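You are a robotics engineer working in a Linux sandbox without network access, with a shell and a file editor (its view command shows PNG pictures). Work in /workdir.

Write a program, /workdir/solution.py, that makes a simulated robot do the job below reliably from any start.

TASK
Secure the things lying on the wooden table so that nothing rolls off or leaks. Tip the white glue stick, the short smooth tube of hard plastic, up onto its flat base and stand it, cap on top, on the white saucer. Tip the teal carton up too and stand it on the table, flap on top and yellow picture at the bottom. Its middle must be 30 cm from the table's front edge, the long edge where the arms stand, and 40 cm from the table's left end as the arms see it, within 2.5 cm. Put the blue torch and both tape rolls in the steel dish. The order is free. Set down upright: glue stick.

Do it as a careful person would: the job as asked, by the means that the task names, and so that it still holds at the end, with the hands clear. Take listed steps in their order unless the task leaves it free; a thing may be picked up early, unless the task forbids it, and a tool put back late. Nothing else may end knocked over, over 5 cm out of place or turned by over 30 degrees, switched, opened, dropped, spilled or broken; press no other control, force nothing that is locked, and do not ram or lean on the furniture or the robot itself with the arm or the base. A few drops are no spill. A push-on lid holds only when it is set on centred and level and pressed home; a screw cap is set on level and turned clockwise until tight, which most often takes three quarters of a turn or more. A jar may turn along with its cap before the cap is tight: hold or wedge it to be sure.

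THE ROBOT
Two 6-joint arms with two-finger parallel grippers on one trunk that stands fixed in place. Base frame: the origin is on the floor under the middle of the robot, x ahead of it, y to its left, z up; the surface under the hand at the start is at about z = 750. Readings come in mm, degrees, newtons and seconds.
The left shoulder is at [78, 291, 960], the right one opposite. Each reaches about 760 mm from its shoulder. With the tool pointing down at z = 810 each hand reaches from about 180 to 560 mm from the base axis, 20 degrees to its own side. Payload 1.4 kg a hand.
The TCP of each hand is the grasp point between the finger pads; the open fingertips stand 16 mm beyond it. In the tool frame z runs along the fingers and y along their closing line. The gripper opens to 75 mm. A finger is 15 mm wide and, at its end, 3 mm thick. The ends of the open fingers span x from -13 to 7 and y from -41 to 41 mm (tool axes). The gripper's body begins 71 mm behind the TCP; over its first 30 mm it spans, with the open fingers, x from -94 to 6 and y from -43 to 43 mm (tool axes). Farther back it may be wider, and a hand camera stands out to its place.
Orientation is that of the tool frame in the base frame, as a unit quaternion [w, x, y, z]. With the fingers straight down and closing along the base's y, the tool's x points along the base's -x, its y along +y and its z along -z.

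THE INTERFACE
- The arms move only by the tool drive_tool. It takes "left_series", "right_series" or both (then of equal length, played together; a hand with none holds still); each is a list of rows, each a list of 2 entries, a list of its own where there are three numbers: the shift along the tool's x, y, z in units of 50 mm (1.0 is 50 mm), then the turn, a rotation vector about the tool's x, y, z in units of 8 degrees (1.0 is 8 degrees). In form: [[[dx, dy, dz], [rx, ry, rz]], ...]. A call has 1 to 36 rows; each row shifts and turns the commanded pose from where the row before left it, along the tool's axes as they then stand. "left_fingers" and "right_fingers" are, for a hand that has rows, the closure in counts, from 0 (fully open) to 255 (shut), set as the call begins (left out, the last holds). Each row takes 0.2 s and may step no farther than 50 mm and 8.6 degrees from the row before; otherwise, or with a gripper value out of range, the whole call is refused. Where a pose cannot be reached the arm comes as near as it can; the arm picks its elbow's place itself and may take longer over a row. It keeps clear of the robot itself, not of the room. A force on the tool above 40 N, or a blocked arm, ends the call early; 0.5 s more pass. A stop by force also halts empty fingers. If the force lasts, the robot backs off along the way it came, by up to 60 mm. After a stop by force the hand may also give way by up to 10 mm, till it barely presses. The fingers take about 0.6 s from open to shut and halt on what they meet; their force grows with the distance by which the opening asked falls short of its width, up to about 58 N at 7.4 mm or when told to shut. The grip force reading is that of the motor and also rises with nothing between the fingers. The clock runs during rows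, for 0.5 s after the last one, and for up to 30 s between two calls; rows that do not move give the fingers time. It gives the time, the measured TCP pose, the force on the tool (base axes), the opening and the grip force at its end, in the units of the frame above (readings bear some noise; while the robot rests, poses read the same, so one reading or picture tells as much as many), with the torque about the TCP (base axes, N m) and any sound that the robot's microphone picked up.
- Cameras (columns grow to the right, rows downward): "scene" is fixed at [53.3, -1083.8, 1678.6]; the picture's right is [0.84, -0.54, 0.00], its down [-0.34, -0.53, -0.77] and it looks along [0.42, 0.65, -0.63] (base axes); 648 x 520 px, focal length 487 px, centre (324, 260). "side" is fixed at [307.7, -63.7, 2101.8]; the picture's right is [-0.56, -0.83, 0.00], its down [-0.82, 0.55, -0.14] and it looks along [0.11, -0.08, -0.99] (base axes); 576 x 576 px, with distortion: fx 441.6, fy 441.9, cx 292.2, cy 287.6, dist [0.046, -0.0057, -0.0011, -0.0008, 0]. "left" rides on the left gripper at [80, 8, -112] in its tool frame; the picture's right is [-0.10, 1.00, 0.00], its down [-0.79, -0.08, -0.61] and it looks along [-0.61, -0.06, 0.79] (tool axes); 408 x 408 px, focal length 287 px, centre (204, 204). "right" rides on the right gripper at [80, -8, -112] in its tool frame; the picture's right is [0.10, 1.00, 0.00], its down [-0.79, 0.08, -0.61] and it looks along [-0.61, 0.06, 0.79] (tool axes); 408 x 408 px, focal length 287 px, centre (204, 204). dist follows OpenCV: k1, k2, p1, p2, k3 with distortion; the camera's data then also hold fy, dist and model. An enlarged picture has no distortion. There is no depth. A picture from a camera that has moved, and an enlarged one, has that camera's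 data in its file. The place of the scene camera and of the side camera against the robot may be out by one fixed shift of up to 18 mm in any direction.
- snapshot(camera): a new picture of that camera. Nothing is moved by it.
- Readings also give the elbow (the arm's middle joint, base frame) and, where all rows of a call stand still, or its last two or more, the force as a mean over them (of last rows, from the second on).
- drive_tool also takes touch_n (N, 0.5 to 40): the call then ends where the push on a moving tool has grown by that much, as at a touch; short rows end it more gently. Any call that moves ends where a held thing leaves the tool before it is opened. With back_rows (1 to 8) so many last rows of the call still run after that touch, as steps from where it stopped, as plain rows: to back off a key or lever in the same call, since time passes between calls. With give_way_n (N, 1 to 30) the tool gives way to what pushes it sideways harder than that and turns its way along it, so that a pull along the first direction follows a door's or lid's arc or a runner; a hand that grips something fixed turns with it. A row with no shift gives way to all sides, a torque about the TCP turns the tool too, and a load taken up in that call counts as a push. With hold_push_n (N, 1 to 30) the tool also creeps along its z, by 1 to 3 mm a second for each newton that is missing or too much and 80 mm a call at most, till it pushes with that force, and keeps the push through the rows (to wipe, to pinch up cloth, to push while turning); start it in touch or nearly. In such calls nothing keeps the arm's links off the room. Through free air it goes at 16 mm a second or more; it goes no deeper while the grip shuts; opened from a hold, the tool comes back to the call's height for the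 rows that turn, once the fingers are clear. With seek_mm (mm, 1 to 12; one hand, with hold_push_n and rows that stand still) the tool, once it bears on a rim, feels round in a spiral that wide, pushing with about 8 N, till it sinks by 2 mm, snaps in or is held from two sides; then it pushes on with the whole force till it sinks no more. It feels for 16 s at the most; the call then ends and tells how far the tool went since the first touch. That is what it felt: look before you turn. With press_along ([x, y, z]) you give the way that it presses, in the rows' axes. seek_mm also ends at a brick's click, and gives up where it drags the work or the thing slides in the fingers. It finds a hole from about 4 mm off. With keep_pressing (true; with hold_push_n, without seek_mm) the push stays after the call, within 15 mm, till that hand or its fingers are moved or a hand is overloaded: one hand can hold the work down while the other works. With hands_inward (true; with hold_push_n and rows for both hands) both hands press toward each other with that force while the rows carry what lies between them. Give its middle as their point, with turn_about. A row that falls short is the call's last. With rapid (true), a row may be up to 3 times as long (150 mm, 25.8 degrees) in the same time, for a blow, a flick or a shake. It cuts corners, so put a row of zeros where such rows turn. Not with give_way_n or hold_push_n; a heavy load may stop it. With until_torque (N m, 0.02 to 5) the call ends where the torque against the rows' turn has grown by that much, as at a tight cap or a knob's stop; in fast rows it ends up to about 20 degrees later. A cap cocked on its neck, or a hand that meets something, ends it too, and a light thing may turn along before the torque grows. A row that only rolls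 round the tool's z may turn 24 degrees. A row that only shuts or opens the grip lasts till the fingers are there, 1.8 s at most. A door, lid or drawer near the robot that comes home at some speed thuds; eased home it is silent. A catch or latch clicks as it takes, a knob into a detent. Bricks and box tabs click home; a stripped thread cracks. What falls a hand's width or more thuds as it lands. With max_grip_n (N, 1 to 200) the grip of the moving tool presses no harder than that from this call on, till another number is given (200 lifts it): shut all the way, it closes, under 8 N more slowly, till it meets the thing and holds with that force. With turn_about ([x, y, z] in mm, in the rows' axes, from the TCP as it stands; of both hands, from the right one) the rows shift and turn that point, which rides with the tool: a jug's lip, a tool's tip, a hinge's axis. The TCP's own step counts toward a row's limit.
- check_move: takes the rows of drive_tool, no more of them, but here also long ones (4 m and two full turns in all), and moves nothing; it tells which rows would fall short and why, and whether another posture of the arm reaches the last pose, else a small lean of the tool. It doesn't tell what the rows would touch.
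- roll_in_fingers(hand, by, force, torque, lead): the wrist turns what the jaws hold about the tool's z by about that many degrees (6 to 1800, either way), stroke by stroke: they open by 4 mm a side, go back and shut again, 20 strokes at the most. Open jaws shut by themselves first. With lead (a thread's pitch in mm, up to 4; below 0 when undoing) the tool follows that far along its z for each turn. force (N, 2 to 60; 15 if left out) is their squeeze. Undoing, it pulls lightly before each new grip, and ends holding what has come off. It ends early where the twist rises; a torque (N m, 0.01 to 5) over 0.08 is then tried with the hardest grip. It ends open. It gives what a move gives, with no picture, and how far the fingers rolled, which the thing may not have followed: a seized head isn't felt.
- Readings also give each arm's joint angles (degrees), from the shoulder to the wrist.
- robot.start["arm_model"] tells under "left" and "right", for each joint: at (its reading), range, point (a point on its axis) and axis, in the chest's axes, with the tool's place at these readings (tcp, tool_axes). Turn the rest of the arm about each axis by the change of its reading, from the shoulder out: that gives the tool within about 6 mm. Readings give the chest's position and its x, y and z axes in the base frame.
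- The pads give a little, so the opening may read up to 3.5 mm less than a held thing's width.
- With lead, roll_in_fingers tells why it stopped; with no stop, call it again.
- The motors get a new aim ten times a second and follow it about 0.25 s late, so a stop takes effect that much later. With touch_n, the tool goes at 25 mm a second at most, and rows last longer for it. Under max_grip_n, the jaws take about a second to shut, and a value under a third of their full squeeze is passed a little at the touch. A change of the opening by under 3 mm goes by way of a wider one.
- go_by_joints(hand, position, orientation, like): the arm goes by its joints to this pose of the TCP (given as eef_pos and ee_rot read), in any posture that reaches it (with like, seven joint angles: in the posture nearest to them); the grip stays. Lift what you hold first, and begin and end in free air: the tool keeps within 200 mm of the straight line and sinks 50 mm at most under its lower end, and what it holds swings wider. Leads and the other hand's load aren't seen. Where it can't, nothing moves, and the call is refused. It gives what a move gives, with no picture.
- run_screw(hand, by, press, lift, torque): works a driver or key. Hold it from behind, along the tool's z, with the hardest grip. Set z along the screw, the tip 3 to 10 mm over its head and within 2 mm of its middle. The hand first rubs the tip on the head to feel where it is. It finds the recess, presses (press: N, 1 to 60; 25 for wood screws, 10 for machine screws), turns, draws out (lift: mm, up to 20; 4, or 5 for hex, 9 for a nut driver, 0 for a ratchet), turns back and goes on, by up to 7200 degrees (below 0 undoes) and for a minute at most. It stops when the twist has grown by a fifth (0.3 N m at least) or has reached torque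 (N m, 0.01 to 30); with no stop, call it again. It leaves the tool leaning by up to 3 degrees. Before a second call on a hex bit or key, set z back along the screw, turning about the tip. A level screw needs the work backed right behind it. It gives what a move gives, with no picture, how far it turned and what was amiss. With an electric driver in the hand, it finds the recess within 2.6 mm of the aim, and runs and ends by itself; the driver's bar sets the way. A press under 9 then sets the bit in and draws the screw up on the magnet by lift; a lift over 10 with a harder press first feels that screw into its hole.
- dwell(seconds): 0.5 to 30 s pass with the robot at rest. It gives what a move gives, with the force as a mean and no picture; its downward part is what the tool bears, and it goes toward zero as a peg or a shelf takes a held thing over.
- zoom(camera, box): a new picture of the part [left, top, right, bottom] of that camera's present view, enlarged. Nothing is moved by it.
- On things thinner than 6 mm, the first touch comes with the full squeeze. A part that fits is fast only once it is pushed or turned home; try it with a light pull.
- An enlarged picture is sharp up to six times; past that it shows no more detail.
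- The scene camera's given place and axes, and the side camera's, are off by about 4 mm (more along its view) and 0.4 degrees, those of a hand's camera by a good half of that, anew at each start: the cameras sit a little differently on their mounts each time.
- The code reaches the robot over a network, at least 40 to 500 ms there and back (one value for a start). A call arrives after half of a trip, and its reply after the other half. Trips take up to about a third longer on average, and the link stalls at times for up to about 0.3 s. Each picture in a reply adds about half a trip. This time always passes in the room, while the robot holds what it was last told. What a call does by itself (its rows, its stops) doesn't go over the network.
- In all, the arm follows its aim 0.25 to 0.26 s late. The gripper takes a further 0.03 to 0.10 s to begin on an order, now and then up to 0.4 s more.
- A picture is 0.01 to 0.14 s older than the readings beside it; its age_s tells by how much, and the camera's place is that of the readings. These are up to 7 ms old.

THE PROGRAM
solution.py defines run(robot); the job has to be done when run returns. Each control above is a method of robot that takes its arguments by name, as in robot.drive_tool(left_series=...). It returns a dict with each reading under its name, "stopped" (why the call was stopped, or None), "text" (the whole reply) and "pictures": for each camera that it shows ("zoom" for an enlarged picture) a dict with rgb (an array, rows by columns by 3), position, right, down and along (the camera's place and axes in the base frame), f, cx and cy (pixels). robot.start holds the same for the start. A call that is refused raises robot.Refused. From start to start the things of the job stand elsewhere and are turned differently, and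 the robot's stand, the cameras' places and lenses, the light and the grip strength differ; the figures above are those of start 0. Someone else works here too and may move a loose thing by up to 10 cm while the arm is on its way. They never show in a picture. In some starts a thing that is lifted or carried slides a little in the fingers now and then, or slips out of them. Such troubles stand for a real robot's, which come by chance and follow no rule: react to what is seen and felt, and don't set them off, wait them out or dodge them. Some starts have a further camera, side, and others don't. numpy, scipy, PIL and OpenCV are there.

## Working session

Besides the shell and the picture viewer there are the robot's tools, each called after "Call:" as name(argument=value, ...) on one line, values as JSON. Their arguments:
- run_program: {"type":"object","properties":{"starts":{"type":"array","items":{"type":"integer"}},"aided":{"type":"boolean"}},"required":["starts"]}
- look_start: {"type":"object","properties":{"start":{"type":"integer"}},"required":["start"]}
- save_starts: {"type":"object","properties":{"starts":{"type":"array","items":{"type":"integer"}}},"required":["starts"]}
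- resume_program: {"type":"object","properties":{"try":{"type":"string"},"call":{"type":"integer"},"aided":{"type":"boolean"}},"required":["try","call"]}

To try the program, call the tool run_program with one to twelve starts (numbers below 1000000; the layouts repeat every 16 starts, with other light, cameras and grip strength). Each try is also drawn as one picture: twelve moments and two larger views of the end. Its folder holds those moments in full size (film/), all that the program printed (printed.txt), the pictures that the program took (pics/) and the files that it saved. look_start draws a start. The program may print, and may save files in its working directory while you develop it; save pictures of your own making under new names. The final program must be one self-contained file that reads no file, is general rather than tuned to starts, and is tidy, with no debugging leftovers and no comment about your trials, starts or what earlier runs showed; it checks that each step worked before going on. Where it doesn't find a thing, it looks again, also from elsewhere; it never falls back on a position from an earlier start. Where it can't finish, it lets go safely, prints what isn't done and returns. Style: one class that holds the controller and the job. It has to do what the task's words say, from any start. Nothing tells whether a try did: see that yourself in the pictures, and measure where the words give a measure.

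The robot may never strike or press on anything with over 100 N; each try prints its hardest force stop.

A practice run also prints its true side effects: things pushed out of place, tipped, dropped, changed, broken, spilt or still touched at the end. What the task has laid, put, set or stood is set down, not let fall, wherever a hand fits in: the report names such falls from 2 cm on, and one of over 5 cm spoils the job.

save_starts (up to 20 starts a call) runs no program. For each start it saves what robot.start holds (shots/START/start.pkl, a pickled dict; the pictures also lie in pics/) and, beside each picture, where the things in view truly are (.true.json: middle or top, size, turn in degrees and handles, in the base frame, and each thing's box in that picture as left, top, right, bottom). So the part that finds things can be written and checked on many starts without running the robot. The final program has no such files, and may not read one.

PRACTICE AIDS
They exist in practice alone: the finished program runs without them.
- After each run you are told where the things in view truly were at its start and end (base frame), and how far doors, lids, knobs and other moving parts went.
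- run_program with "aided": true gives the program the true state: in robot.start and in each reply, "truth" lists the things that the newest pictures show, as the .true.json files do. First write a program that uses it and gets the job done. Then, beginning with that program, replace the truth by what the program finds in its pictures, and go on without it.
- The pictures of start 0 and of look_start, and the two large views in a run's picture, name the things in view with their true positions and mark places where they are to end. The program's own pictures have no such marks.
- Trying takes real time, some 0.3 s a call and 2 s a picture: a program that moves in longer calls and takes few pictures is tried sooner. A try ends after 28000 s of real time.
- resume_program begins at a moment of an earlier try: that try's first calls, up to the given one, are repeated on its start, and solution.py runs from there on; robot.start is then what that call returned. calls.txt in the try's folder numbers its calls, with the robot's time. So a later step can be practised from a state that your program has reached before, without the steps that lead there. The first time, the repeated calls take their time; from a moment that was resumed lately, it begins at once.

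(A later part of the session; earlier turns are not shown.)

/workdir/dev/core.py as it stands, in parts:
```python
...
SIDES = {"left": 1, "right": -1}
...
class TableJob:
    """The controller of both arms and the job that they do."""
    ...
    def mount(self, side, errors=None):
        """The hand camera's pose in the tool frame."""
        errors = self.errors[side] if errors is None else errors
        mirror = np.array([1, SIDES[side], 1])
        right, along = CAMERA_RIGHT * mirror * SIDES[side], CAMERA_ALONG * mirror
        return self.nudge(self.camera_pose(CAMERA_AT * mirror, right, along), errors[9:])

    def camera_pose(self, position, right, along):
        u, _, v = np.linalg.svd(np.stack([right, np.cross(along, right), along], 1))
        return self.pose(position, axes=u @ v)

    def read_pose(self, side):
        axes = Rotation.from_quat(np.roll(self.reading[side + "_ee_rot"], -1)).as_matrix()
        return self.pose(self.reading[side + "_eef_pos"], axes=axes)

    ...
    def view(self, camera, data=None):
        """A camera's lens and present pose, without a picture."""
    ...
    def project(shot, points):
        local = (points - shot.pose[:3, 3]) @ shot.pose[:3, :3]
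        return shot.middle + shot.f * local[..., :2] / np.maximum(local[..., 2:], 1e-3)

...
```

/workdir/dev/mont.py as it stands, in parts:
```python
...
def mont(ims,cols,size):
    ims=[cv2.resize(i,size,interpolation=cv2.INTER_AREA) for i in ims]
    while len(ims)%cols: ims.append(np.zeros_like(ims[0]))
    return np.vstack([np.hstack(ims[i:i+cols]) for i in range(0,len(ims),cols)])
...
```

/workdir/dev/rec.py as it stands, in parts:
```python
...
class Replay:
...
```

```bash
cd /workdir/dev; cat rec.py exp1.py t7.py t8.py truepose.py pnp.py mont.py; cat t5.py
```

```text
import pickle,copy,numpy as np,time
class Rec:
    """records every call and reply"""
    def __init__(s,robot): s.r=robot; s.start=robot.start; s.Refused=robot.Refused; s.log=[('start',{},robot.start)]
    def __getattr__(s,n):
        f=getattr(s.r,n)
        def g(**k):
            try: r=f(**k)
            except s.Refused as e: s.log.append((n,k,str(e))); raise
            s.log.append((n,k,r)); return r
        return g
    def save(s): pickle.dump(s.log,open('log.pkl','wb'))
class Replay:
    class Refused(Exception): pass
    class End(BaseException): pass
    def __init__(s,path): s.log=pickle.load(open(path+'/log.pkl','rb')); s.start=s.log[0][2]; s.i=0
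    def __getattr__(s,n):
        def g(**k):
            s.i+=1
            if s.i>=len(s.log): raise s.End('end of log')
            m,kk,r=s.log[s.i]
            if m!=n: raise s.End(f'call {s.i}: {n} but log has {m}')
            if isinstance(r,str): raise s.Refused(r)
            return r
        return g
from rec import Rec
import traceback
def run(robot):
    R=Rec(robot); j=TableJob(R); np.set_printoptions(precision=2,suppress=True,linewidth=200)
    try:
        for side in SIDES: j.jump(side,READY); j.drive(side,j.rows_along(side,PARKED))
        j.calibrate(j.survey())
        side='left'
        j.drive(side,j.rows_along(side,READY))
        # gripper from several sides
        for k,(lean,head,f) in enumerate(((0,0,0),(0,-90,0),(0,45,0),(50,-20,0),(45,-90,0),(-10,-50,0),(0,-45,255),(60,0,255))):
            T=j.looking_down([440,120,890],lean,head); q,m=j.joints_for(side,T)
            j.drive(side,j.rows_along(side,q),left_fingers=f)
            for cam in('scene','side'):
                v=j.view(cam); c=j.project(v,j.carry(T,np.array([[-10,0,-90.]])))[0]; h=170*v.f/np.linalg.norm(v.pose[:3,3]-T[:3,3])
                j.picture(cam,[c[0]-h,c[1]-h,c[0]+h,c[1]+h])
            j.picture(side)
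        # friction: slow steps of single targets
        rng=np.random.default_rng(0)
        for T in (j.looking_down([350,200,860],0,-20),j.looking_down([560,50,880],45,-30)):
            q0=j.joints_for(side,T)[0]; j.drive(side,j.rows_along(side,q0))
            for i in range(16):
                q=q0+rng.uniform(-1.5,1.5,6); j.drive(side,j.rows_along(side,q,12))
        # touch
        for xy,lean in(((520,-10),30),((470,300),0)):
            T=j.looking_down([*xy,830],lean,-30*(lean>0)); j.drive(side,j.rows_along(side,j.joints_for(side,j.pose(50*Z)@T)[0])); j.drive(side,j.rows_along(side,j.joints_for(side,T)[0]))
            for tn in(3,6):
                path=j.joints_for(side,j.pose(-np.arange(4,85,4)[:,None]*Z)@T)[0]
                st=j.drive(side,path,touch_n=tn); print(st,j.tool(side)[:3,3],j.reading['left_ft_force'])
                for i in range(2): j.drive(side,[j.aimed(side)]*2); print('  ',j.tool(side)[:3,3],j.reading['left_ft_force'])
                j.drive(side,j.rows_along(side,j.joints_for(side,T)[0],15)); print('  back',j.tool(side)[:3,3]-T[:3,3],j.reading['left_ft_force'])
                j.jump(side,j.joints_for(side,T)[0]); print('  jump',j.tool(side)[:3,3]-T[:3,3])
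            j.drive(side,j.rows_along(side,j.joints_for(side,j.pose(50*Z)@T)[0]))
    except Exception: traceback.print_exc()
    R.save()
import sys; sys.path.insert(0,'dev')
from core import *
from rec import *
import time
np.set_printoptions(precision=2,suppress=True,linewidth=200)
R=Replay(sys.argv[1]); j=TableJob(R)
for side in SIDES: j.jump(side,READY); j.drive(side,j.rows_along(side,PARKED))
t=time.time(); ov=j.survey(); print('survey',time.time()-t,ov.size,R.i)
j.calibrate(ov); print('calib',time.time()-t,len(j.sights),j.camera_error); print(j.errors)
for s in j.sights:
    m=j.tool_at(s.camera,s.joints)@j.mount(s.camera); print(s.camera,round(s.match,2),s.pose[:3,3]-m[:3,3],j.turn_of(s.pose@np.linalg.inv(m)))
import json,pnp
st=int(sys.argv[1].split('start')[1]); print(pnp.solve(R.start['pictures']['scene'],json.load(open(f'shots/{st}/pics/000_scene.true.json'))['things'],(30,.4))[0])
pickle.dump((j.errors,j.camera_error,ov,R.i,j.grain),open(sys.argv[1]+'/cal.pkl','wb'))
for n,k,r in R.log[R.i:]:
    if 'touch_n' in k: print(r['text'][:400].replace('\n',' | '))
import sys; sys.path.insert(0,'dev')
from core import *
from rec import *
from mont import mont
R=Replay('runs/006_start37'); j=TableJob(R)
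j.errors,j.camera_error,ov,R.i,j.grain=pickle.load(open('runs/006_start37/cal.pkl','rb'))
ims=[]
for n,k,r in R.log[R.i+1:]:
    if n=='drive_tool': j.reading=r
    if n=='zoom' and k['camera']!='left':
        s=j.view(k['camera'],r['pictures']['zoom']); im=np.clip(255*(r['pictures']['zoom']['rgb'][:,:,::-1]/255)**.6,0,255).astype(np.uint8).copy()
        if k['camera']=='side': continue
        T=j.tool('left')@j.pose([0,0,-8])
        for P,c in(([[0,0,16],[0,0,-71]],(0,0,255)),([[-94,-43,-71],[6,-43,-71],[6,43,-71],[-94,43,-71],[-94,-43,-71]],(0,255,0)),([[-44,0,-71],[-44,0,-166]],(255,255,0)),([[80,8,-112],[-44,0,-112]],(255,0,255))):
            cv2.polylines(im,[j.project(s,j.carry(T,np.array(P,float))).round().astype(np.int32)],False,c,1)
        ims.append(im)
cv2.imwrite('pics/t.png',mont(ims,4,(440,353)))
import sys; sys.path.insert(0,'dev')
from kin import *
from pnp import *
import pickle,cv2,time
np.set_printoptions(precision=1,suppress=True,linewidth=200)
f32=np.float32
def ortho(p,pos,R,x0,y0,nx,ny,res):
    K=np.array([[p['f'],0,p['cx']-.5],[0,p['f'],p['cy']-.5],[0,0,1]])
    H=K@R.T@np.array([[0,res,x0-pos[0]],[res,0,y0-pos[1]],[0,0,750-pos[2]]])
    im=cv2.warpPerspective(p['rgb'].astype(f32),H,(ny,nx),flags=cv2.INTER_LINEAR|cv2.WARP_INVERSE_MAP)
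    im[(H[2,0]*np.arange(ny)[None]+H[2,1]*np.arange(nx)[:,None]+H[2,2])<=0]=0
    return im
def wood(im,res):
    r,g,b=cv2.split(cv2.GaussianBlur(im,(0,0),1)); k=2*int(4.5/res)+1
    m=((b<.72*g)&(r>.85*g)&(r<1.4*g)&(g>12)).astype(np.uint8); return np.log(im[...,0]+im[...,1]+1e-3),cv2.erode(m,np.ones((k,k))).astype(f32)
def mb(a,m,s): return cv2.GaussianBlur(a*m,(0,0),s)/(cv2.GaussianBlur(m,(0,0),s)+1e-6)
def hp(L,m,s,res):
    h=(mb(L,m,s/res)-mb(L,m,3*s/res))*m
    return h/np.sqrt(mb(h*h,m,8/res)+.003**2)
def moved(pos,R,x): return pos+x[:3],Rot.from_rotvec(np.radians(x[3:])).as_matrix()@R
X0,Y0=170,-560
def scene_ref(log,x):
    Z=[r for k,r in log if k=='zoom_scene']; p0=Z[0]['pictures']['zoom']
    pos,R=moved(p0['position'],camR(p0),x); ref={}
    LM=[wood(ortho(r['pictures']['zoom'],pos,R,X0,Y0,680,1000,1),1) for r in Z]; w=sum(m for L,m in LM)
    for sc in(2,1.2):
        a=sum(hp(L,m,sc,1) for L,m in LM)/np.maximum(w,1); ref[sc]=np.dstack([a,*np.gradient(a),cv2.erode((w>0).astype(f32),np.ones((3,3)))]).astype(f32)
    return ref
def samples(p,pos,R,sc,res):
    rad=min(1.5*(pos[2]-750),420); n=int(2*rad/res); x0,y0=pos[0]-rad,pos[1]-rad
    L,m=wood(ortho(p,pos,R,x0,y0,n,n,res),res); h=hp(L,m,sc,res); ok=cv2.erode(m,np.ones((3,3)))>0
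    i,j=np.nonzero(ok); P=np.c_[x0+i*res,y0+j*res,0*i+750]; k=np.nonzero(np.hypot(*(P-pos).T[:2])<rad)[0]; k=np.random.default_rng(0).permutation(k)
    gx,gy=np.gradient(h,res); 
    t=[mb(v,ok.astype(f32),8/res)[i[k],j[k]] for v in(gx*gx,gy*gy,gx*gy)] if sc==1.3 else None
    return (P[k]-pos)@R,h[i[k],j[k]],gy[i[k],j[k]],t
def look(a,P):
    r=cv2.remap(a,(P[...,1]-Y0).astype(f32).reshape(-1,P.shape[-2]),(P[...,0]-X0).astype(f32).reshape(-1,P.shape[-2]),cv2.INTER_LINEAR)
    return r.reshape(P.shape[:-1]+a.shape[2:])
def hit(pos,d): return pos+d*((750-pos[...,2:])/d[...,2:])
def gn(pos,R,rays,h,a,n,lam=1e-2):
    for it in range(n):
        P=hit(pos,rays@R.T); d=P-pos; v=look(a,P); ok=v[:,3]>.99
        g=v[:,1:3]; g3=np.c_[g,-(g*d[:,:2]).sum(1)/d[:,2]]
        J=np.c_[g3,np.cross(d,g3)*np.pi/180]; e=h-v[:,0]; w=ok/(1+e**2)
        H=J.T@(J*w[:,None])/10; x=np.linalg.solve(H+np.eye(6)*lam,J.T@(w*e)/10); pos,R=moved(pos,R,x*1.5)
    return pos,R,(ok*v[:,0]*h).sum()/np.sqrt((ok*v[:,0]**2).sum()*(ok*h*h).sum()+1e-9),H
def align(p,pos,R,ref):
    tcp=pos+R@np.array([-8,-4.5,137])
    rays,h,gy,t=samples(p,pos,R,1.3,1.5)
    if len(h)<1500: return
    n=1500; a,b,c=[v[:n] for v in t]; th=.5*np.arctan2(2*c,a-b); coh=np.hypot(a-b,2*c)/(a+b+1e-9); d=rays[:n]@R.T
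    def res(v):
        e=np.array([v[0],1,v[1]])-d*(v[1]/d[:,2:]); return np.r_[coh**3*(np.arctan2(-e[:,0],e[:,1])-th),v*.05]
    v=least_squares(res,[0,0],loss='cauchy',f_scale=.02).x; v=np.array([v[0],1,v[1]]); v/=np.linalg.norm(v)
    dR=Rot.from_rotvec(np.cross(v,[0,1,0])).as_matrix(); pos=tcp+dR@(pos-tcp); R=dR@R; R1=R
    rays,h,gy,t=samples(p,pos,R,2,2); best=[]; a=np.ascontiguousarray(ref[2][...,0]); dx=np.arange(-24,25,2.)
    for pit in np.arange(-8,8.1,1):
        dR=Rot.from_euler('y',pit,degrees=True).as_matrix(); d=rays[:1000]@(dR@R).T
        for dz in np.arange(-16,17,4):
            pp=tcp+dR@(pos-tcp)+[0,0,dz]
            s=look(a,hit(pp,d)[None]+dx[:,None,None]*[1,0,0])@h[:1000]/1000; j=s.argmax(); best.append((s[j],pp+[dx[j],0,0],dR@R))
    best.sort(key=lambda b:-b[0]); c=[gn(b[1],b[2],rays[:2000],h[:2000],ref[2],8,.3) for b in best[:10]]
    k=int(np.argmax([b[2] for b in c])); pos,R,s0,_=c[k]
    rays,h,gy,t=samples(p,pos,R,1.2,1.2); rays=rays[:20000];h=h[:20000];gy=gy[:20000]
    pos,R,s,H=gn(pos,R,rays[:5000],h[:5000],ref[1.2],6)
    dy=np.arange(-30,31.); g=look(np.ascontiguousarray(ref[1.2][...,2]),hit(pos,rays@R.T)[None]+dy[:,None,None]*[0,1,0]); s=g@gy/len(h)/gy.std()/g.std(); pos=pos+[0,dy[s.argmax()],0]; yq=s.max(),np.sort(s[abs(dy-dy[s.argmax()])>5])[-1]
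    pos,R,ncc,H=gn(pos,R,rays,h,ref[1.2],10)
    return pos,R,s0,ncc,yq,len(h),k,np.degrees(Rot.from_matrix(R@R1.T).as_rotvec())
if __name__=='__main__':
    d=sys.argv[1]; log=pickle.load(open(d+'/log.pkl','rb')); st=int(d.split('start')[1])
    x=solve(log[0][1]['pictures']['scene'],json.load(open(f'shots/{st}/pics/000_scene.true.json'))['things'],(30,.4))[0]
    ref=scene_ref(log,x); out=[]; last=None
    for k,r in log:
        if k in('go','drive'): prev=last; last=r
        if not k.startswith('hand'): continue
        side=k[5:]; p=r['pictures']['zoom']; R0=camR(p)
        a=align(p,p['position'],R0,ref)
        if a is None: continue
        pos,R,s0,ncc,yq,n,kk,d1=a; dR=R@R0.T; tcp=np.array(last[side+'_eef_pos']); w,x,y,z=last[side+'_ee_rot']; Rt=Rot.from_quat([x,y,z,w]).as_matrix()
        tp=pos+dR@(tcp-p['position'])
        if len(sys.argv)>2 or ncc<.6: print(side[0],'%.2f %.2f y%.2f/%.2f %5d'%(s0,ncc,*yq,n),kk,d1[[0,2]],'tcp',tp-tcp,'rot',np.degrees(Rot.from_matrix(Rt.T@dR@Rt).as_rotvec()),'D' if 'rows' in last else '')
        if ncc>.6: out.append(dict(side=side,q=np.delete(last[side+'_joint angles'],2),qprev=np.delete(prev[side+'_joint angles'],2),p=tcp,R=Rt,pt=tp,Rt=dR@Rt,F=last[side+'_ft_force'],T=last[side+'_torque'],yq=yq,drive='rows' in last))
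    pickle.dump(out,open(d+'/poses.pkl','wb')); print(len(out))
import pickle, json, numpy as np, sys
from scipy.optimize import least_squares
from scipy.spatial.transform import Rotation as Rot
def camR(p): 
    R=np.array([p['right'],p['down'],p['along']],float).T
    u,_,v=np.linalg.svd(R); return u@v
def proj(P,pos,R,p):
    q=(P-pos)@R; x=q[:,0]/q[:,2]; y=q[:,1]/q[:,2]
    if p.get('dist') is not None:
        k1,k2,p1,p2,k3=p['dist']; r2=x*x+y*y; g=1+k1*r2+k2*r2*r2
        x,y=x*g+2*p1*x*y+p2*(r2+2*x*x), y*g+p1*(r2+2*y*y)+2*p2*x*y
    return np.c_[p['cx']+p['f']*x,p['cy']+p.get('fy',p['f'])*y]
a=np.linspace(0,2*np.pi,48,endpoint=False)
def pts(t):
    n=t['name']; 
    if 'centre' not in t or 'box' not in t: return None
    c=np.array(t['centre'])
    if n=='plaster tape roll' and t['tilt']<3:
        c=c+[0,0,.5]
        return np.vstack([c+np.c_[18*np.cos(a),18*np.sin(a),0*a+h] for h in(-12.5,12.5)])
    if n=='saucer': return np.vstack([c+np.c_[60*np.cos(a),60*np.sin(a),0*a+h] for h in(6,9)]+[c+np.c_[30*np.cos(a),30*np.sin(a),0*a-9]])
    if n in('glue stick','glue stick cap') and t['tilt']==90:
        y=np.radians(t['yaw']+90); d=np.array([np.cos(y),np.sin(y),0]); e=np.array([-d[1],d[0],0]); L=t['size'][2]/2
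        return np.vstack([c+s*L*d+10*np.outer(np.cos(a),e)+10*np.outer(np.sin(a),[0,0,1]) for s in((-1,1) if 'cap' in n else (1,-.52))])
    if n=='cough syrup carton' and t['tilt']==90:
        y=np.radians(t['yaw']); Rz=Rot.from_euler('z',y).as_matrix()
        return c+np.array([[i*29,j*71,k*21] for i in(-1,1) for j in(-1,1) for k in(-1,1)])@Rz.T
def solve(p,things,prior=(30,10)):
    H,W=p['rgb'].shape[:2] if 'rgb' in p else p['shape']
    R0=camR(p); p0=np.array(p['position'],float)
    obs=[(pts(t),np.array(t['box'],float)) for t in things if pts(t) is not None]
    def res(x):
        R=Rot.from_rotvec(np.radians(x[3:])).as_matrix()@R0; r=[]
        for P,b in obs:
            uv=proj(P,p0+x[:3],R,p); bb=np.r_[uv.min(0),uv.max(0)]
            ok=np.array([b[0]>0,b[1]>0,b[2]<W-1,b[3]<H-1])
            if ok.all(): r+=list((bb-b-np.array([.5,.5,-.5,-.5])))
        return np.r_[r,x[:3]/prior[0]*.5,x[3:]/prior[1]*.5]
    s=least_squares(res,np.zeros(6),loss='soft_l1')
    n=len(s.fun)-6
    return s.x,n,np.sqrt(np.mean(s.fun[:-6]**2)) if n else 0, s
if __name__=='__main__':
  np.set_printoptions(precision=1,suppress=True,linewidth=200)
  for cam in ('left','right','scene','side'):
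    for s in range(16):
        d=pickle.load(open(f'shots/{s}/start.pkl','rb')); p=d['pictures'][cam]
        x,n,rms,S=solve(p,json.load(open(f'shots/{s}/pics/000_{cam}.true.json'))['things'],(30,10) if cam in('left','right') else (30,.4))
        ex=''
        if cam in('left','right'):
            tcp=np.array(d[cam+'_eef_pos']); v=tcp-p['position']
            ex=x[:3]+Rot.from_rotvec(np.radians(x[3:])).apply(v)-v
        print(cam,s,x,n,round(rms,2),'tcp err',ex)
import pickle, numpy as np, cv2, sys
def mont(ims,cols,size):
    ims=[cv2.resize(i,size,interpolation=cv2.INTER_AREA) for i in ims]
    while len(ims)%cols: ims.append(np.zeros_like(ims[0]))
    return np.vstack([np.hstack(ims[i:i+cols]) for i in range(0,len(ims),cols)])
if __name__=='__main__':
  for cam in ('scene','side','left','right'):
    for h in (0,1):
        ims=[]
        for s in range(8*h,8*h+8):
            d=pickle.load(open(f'shots/{s}/start.pkl','rb'))
            if cam in d['pictures']:
                im=d['pictures'][cam]['rgb'][:,:,::-1].copy()
                cv2.putText(im,str(s),(5,25),0,0.9,(0,255,255),2); ims.append(im)
        sz={'scene':(648,520),'side':(576,576)}.get(cam,(408,408))
        cv2.imwrite(f'pics/m_{cam}{h}.png',mont(ims,3 if cam in('scene','side') else 4,sz))
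import sys; sys.path.insert(0,'dev')
from kin import *
import pickle
from scipy.optimize import least_squares
np.set_printoptions(precision=2,suppress=True,linewidth=200)
def grav(side,q):
    p,R,P,A=fk(side,q,True)
    W=p-166.3*R[:,2]-44*R[:,0]
    m=[(1,1.4,(P[1]+P[2])/2),(2,1.0,(P[2]+P[3])/2),(3,.45,(P[3]+P[4])/2),(4,.4,W+20*R[:,2]),(5,.7,p+R@[-35,0,-95])]
    return np.array([sum(np.cross(c-P[j],[0,0,-9.81*w])@A[j] for k,w,c in m if k>=j) for j in range(6)])/1000
rv=lambda v:Rot.from_rotvec(np.radians(v)).as_matrix()
def fkv(side,Q):
    P,A,p,R=chain(side); p=np.tile(p,(len(Q),1))
    for j in range(5,-1,-1):
        M=rv(A[j]*(Q[:,j:j+1]-REF[j])); p=P[j]+np.einsum('nij,nj->ni',M,p-P[j]); R=M@R
    return p,R
for run in sys.argv[1:]:
  D=pickle.load(open(run+'/poses.pkl','rb'))
  for x in D:
    x['q0']=ik(x['side'],x['p'],x['R'])[0]; x['g']=grav(x['side'],x['q0']); x['dir']=np.sign(x['q']-x['qprev'])
  S={s:{k:np.array([x[k] for x in D if x['side']==s]) for k in('q0','g','dir','pt','Rt')} for s in('left','right')}
  for name,use in(('offs',[0,0,0]),('flex',[1,0,0]),('flex+play',[1,1,0]),('flex+play+dir',[1,1,1])):
    def res(v,rep=False):
        r=[]
        for side,x in S.items():
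            a,t=(v[7:19],v[49:52]) if side=='left' else (v[19:31],v[52:55])
            q=x['q0']+a[:6]+use[0]*v[31:37]*x['g']+use[1]*v[37:43]*np.tanh(x['g']/.1)+use[2]*v[43:49]*x['dir']
            p,R=fkv(side,q); p=p+t+R@a[6:9]; R=R@rv(a[9:12])
            c=np.array([450,0,750]); pc=p+R@[80,0,-112]; pc=c+(pc-c)@rv(v[3:6]).T*(1+v[6]/100)+v[:3]; R=rv(v[3:6])@R; p=pc-R@[80,0,-112]
            r.append(np.c_[p-x['pt'],np.degrees(Rot.from_matrix(R@x['Rt'].transpose(0,2,1)).as_rotvec())*5])
        r=np.vstack(r)
        if rep: return r
        return np.r_[np.ravel(r),v[:3]/3,v[3:6]/.3,v[6]/1,v[7:13]/5,v[13:16]/2,v[16:19]/.25,v[19:25]/5,v[25:28]/2,v[28:31]/.25,v[31:49]/1,v[49:]/20]
    s=least_squares(res,np.zeros(55),loss='soft_l1'); v=s.x; r=res(v,True)
    print(name,'rms',np.sqrt((r**2).mean(0))/[1,1,1,5,5,5],'max',abs(r).max(0)/[1,1,1,5,5,5]); 
    if name in('flex','flex+play+dir'): print('  world',v[:7],'\n  L',v[7:19],v[49:52],'\n  R',v[19:31],v[52:],'\n  flex',v[31:37],'play',v[37:43],'dir',v[43:49])
```

```bash
cd /workdir; cat > dev/t9.py <<'E'
import sys; sys.path.insert(0,'dev')
from core import *
from rec import *
from mont import mont
R=Replay('runs/006_start37')
ims=[]
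for n,k,r in R.log:
    if n=='zoom' and k['camera'] in SIDES:
        p=r['pictures']['zoom']; ims.append(p['rgb'][:,:,::-1].copy())
print(len(ims),p['rgb'].shape,p['f'],p['cx'],p['cy'])
cv2.imwrite('pics/t.png',mont(ims,5,(380,380)))
E
python3 dev/t9.py
```

```text
20 (408, 408, 3) 287.1 204.0 204.0
```

View /workdir/pics/t.png

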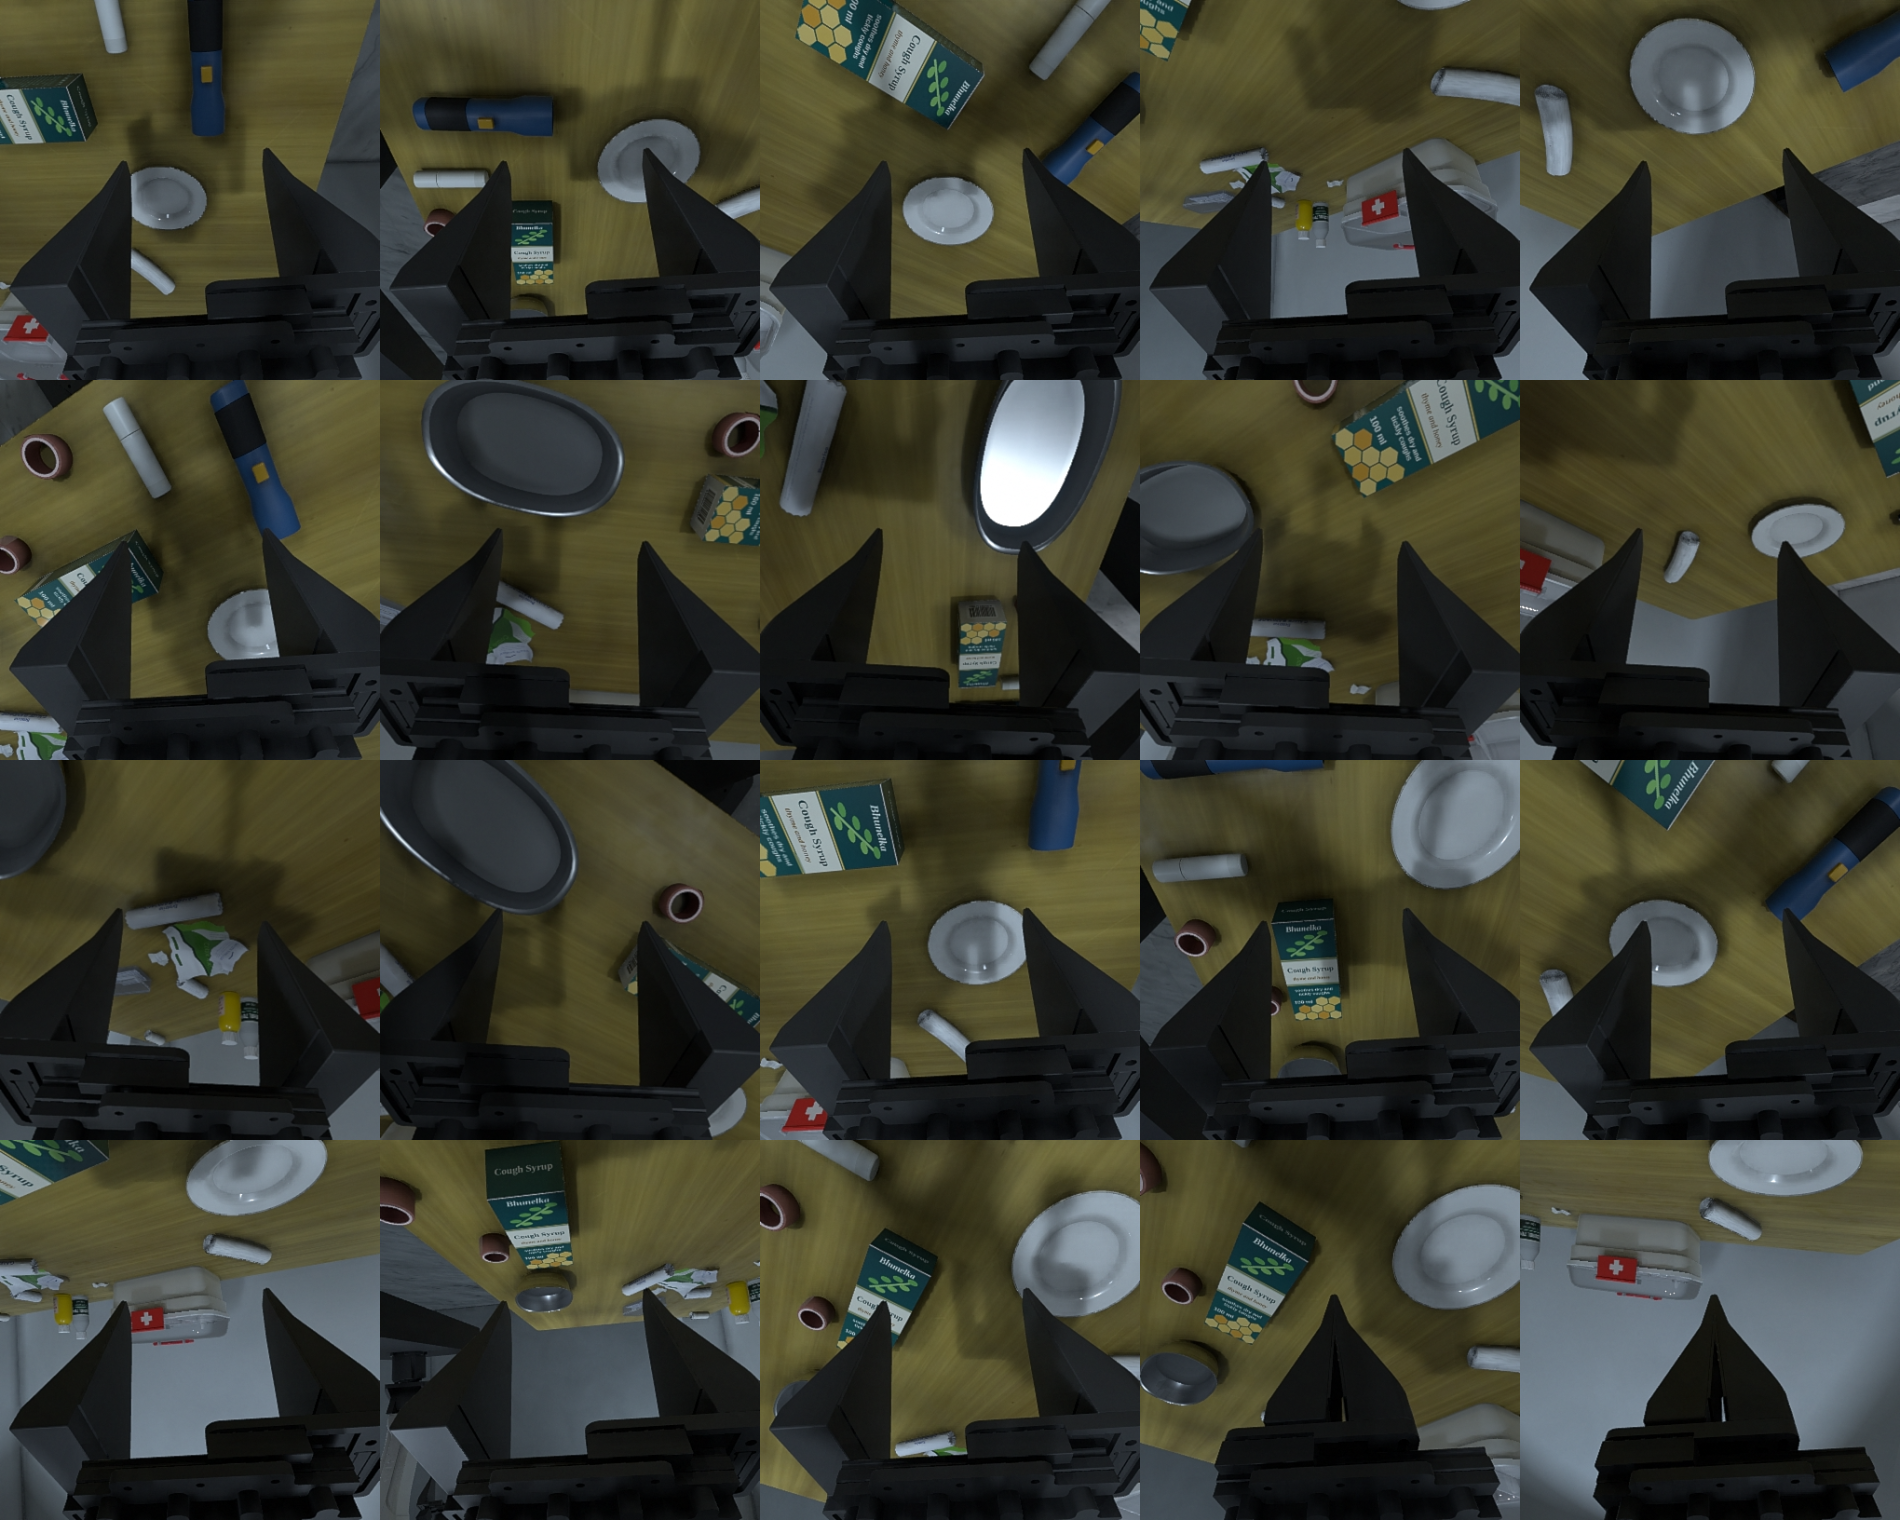

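```bash
cd /workdir; cat > dev/t10.py <<'E'
import sys,os; sys.path.insert(0,'dev')
from core import *
from rec import *
from mont import mont
ims=[]
for s in range(24):
    d=pickle.load(open(f'shots/{s}/start.pkl','rb'))
    p=d['pictures']['left']; im=p['rgb'][140:200,100:320,::-1]
    ims.append(np.clip(255*(im/255)**.6,0,255).astype(np.uint8))
    if s<3:
        j=TableJob(SimpleNamespace(start=d)); T=j.read_pose('left'); C=np.linalg.inv(T)@j.camera_pose(p['position'],p['right'],p['along']); print(C[:3].T.round(4))
cv2.imwrite('pics/t.png',mont(ims,3,(660,180)))
E
python3 dev/t10.py
```

```text
[[-9.650000e-02  9.953000e-01 -1.000000e-04]
 [-7.873000e-01 -7.640000e-02 -6.118000e-01]
 [-6.090000e-01 -5.890000e-02  7.910000e-01]
 [ 7.941610e+01  7.427800e+00 -1.113806e+02]]
[[-9.950000e-02  9.950000e-01  2.100000e-03]
 [-7.873000e-01 -7.750000e-02 -6.116000e-01]
 [-6.084000e-01 -6.250000e-02  7.911000e-01]
 [ 7.959410e+01  7.254900e+00 -1.108216e+02]]
[[-9.750000e-02  9.952000e-01 -3.000000e-04]
 [-7.867000e-01 -7.730000e-02 -6.124000e-01]
 [-6.095000e-01 -5.950000e-02  7.905000e-01]
 [ 7.975350e+01  7.069900e+00 -1.111186e+02]]
```

View /workdir/pics/t.png

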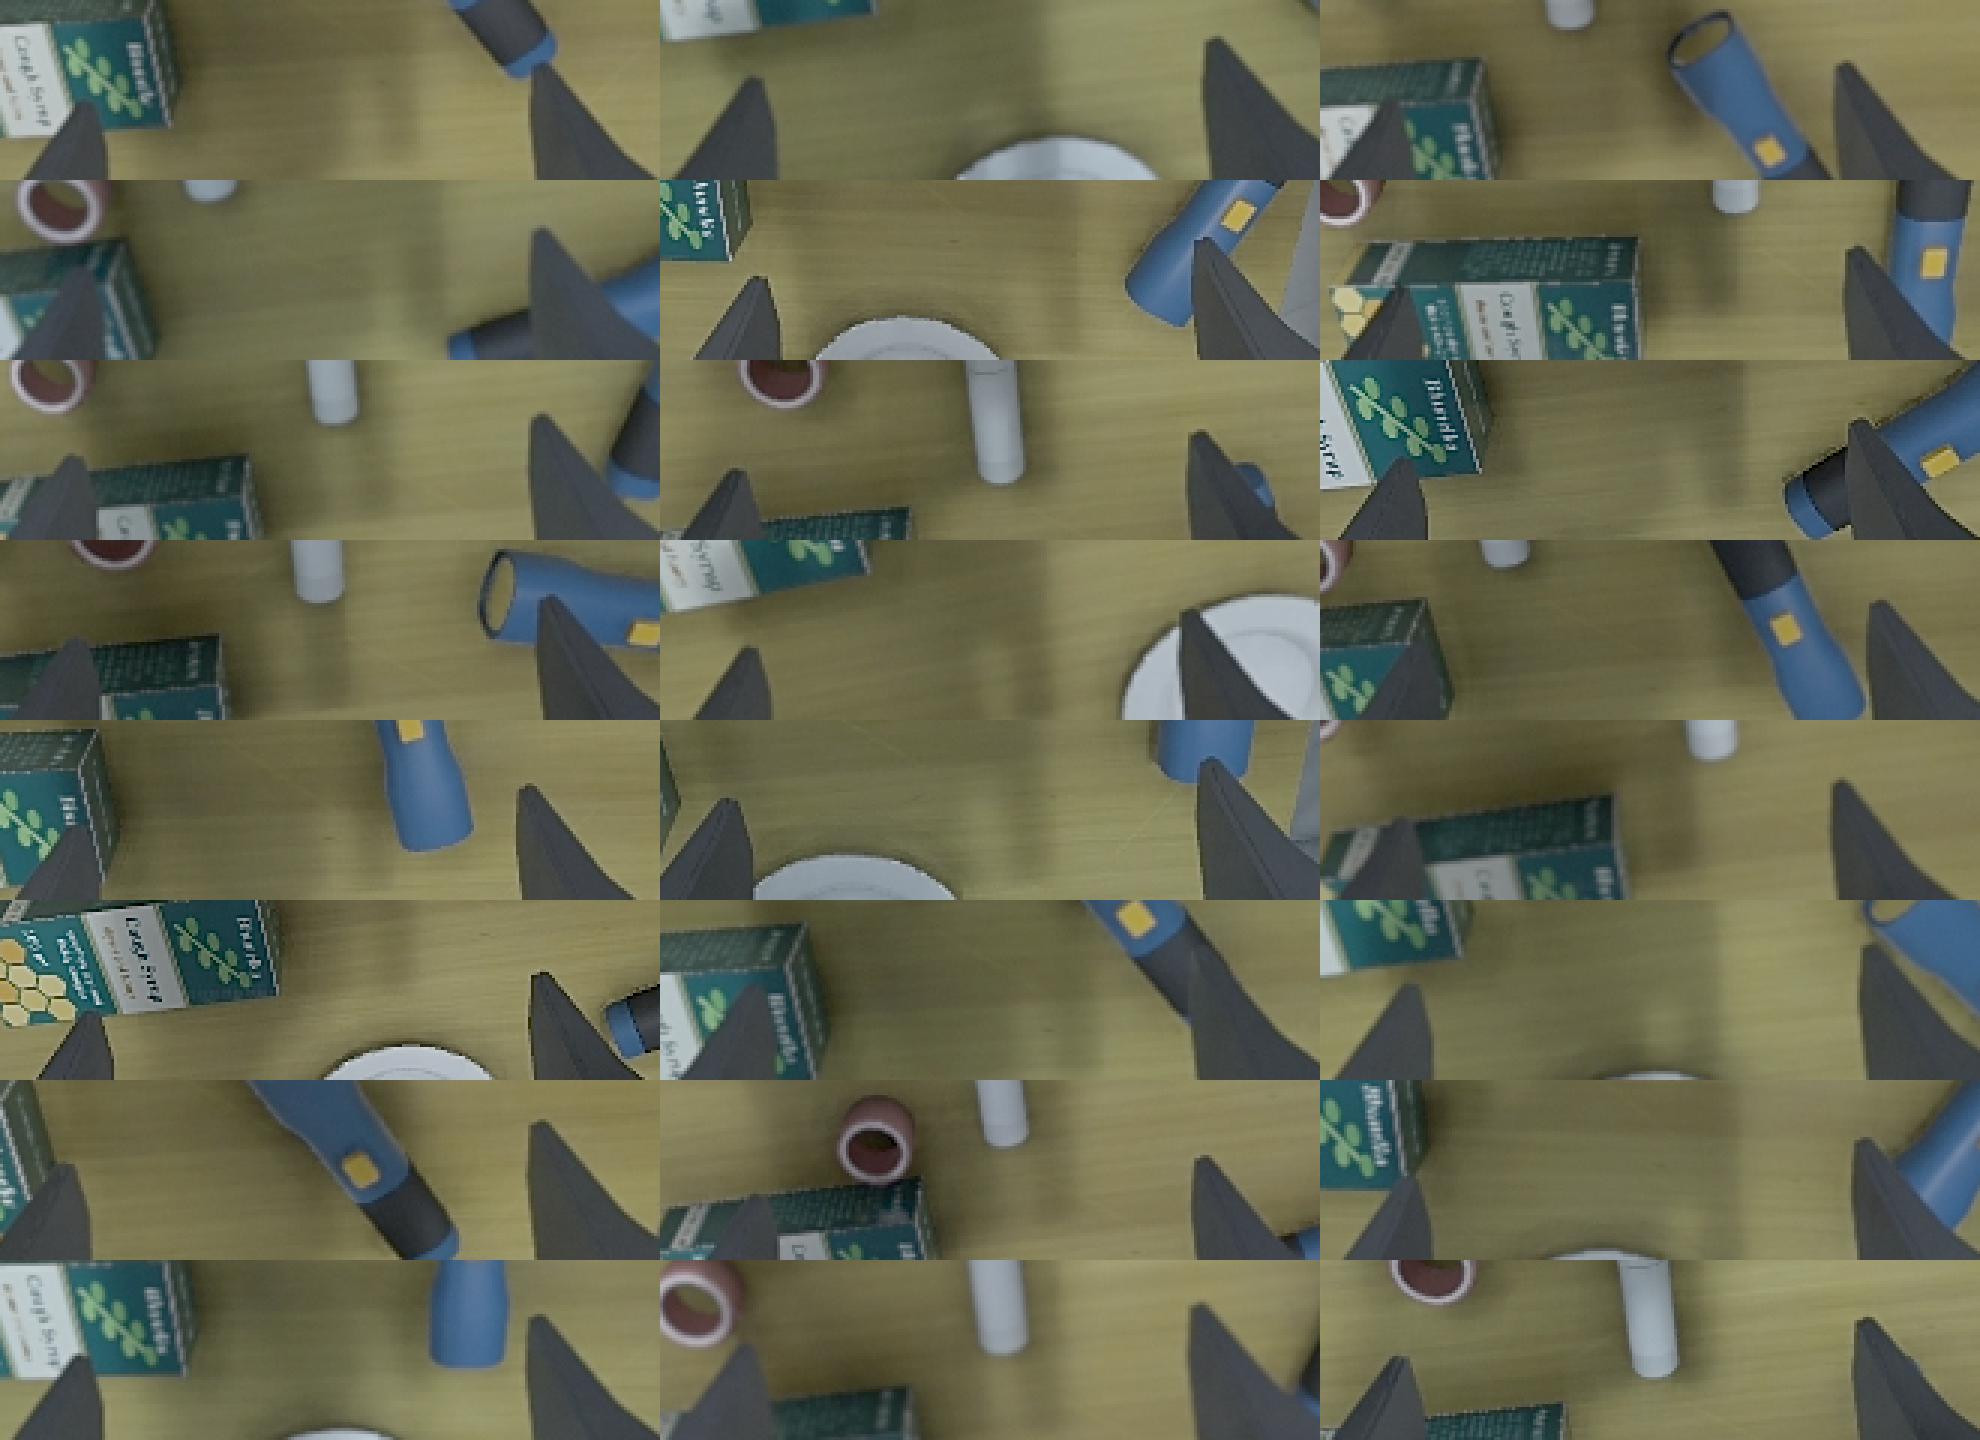

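```bash
cd /workdir; cat > dev/t10.py <<'E'
import sys,os; sys.path.insert(0,'dev')
from core import *
from rec import *
np.set_printoptions(precision=2,suppress=True,linewidth=200)
def tip(rgb,c):
    x0,y0=int(c[0])-14,int(c[1])-14
    w=cv2.resize(rgb[y0:y0+34,x0:x0+28].astype(np.float32),None,fx=4,fy=4,interpolation=cv2.INTER_CUBIC)
    ye=w[...,0]+w[...,1]-2*w[...,2]
    top=ye[:12]; 
    if (top/w[:12].sum(-1)).min()<.12: return
    m=(ye<(np.median(top)+np.percentile(ye,3))/2).astype(np.uint8)
    n,l,st,_=cv2.connectedComponentsWithStats(m)
    if n!=2: return
    r,cc=np.nonzero(m); k=r<r.min()+8
    if r.min()<14 or np.ptp(cc[k])>36: return
    return np.array([x0+(cc[k].mean()+.5)/4-.5,y0+(r.min())/4-.5])
for side in SIDES:
    out=[]
    for s in os.listdir('shots'):
        d=pickle.load(open(f'shots/{s}/start.pkl','rb')); rgb=d['pictures'][side]['rgb']
        if side=='right': rgb=rgb[:,::-1]
        a=[tip(rgb,c) for c in((127,172),(280,159))]
        out.append(np.concatenate([x if x is not None else [np.nan]*2 for x in a]))
    out=np.array(out); print(side,np.isfinite(out).sum(0),np.nanmean(out,0),np.nanstd(out,0),np.nanmean(out[:,2:]-out[:,:2],0),np.nanstd(out[:,2:]-out[:,:2],0))
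j=TableJob(SimpleNamespace(start=d)); sh=j.view('left'); sh.pose=j.mount('left')
for P in([6,39,15.5],[6.5,39,16],[7,39,15]): print(P,j.project(sh,np.array([P])*[[1,-1,1],[1,1,1]]).ravel())
E
python3 dev/t10.py
```

```text
left [ 7  7 34 34] [123.77 170.39 281.64 157.6 ] [4.87 3.53 4.91 3.68] [155.47 -13.95] [0.77 1.53]
right [10 10 13 13] [125.41 171.05 282.65 158.35] [4.15 3.86 4.95 4.66] [160.4  -16.75] [5.87 5.13]
[6, 39, 15.5] [127.19 172.3  280.3  159.25]
[6.5, 39, 16] [127.14 170.96 280.16 157.87]
[7, 39, 15] [126.48 171.15 280.65 157.96]
```

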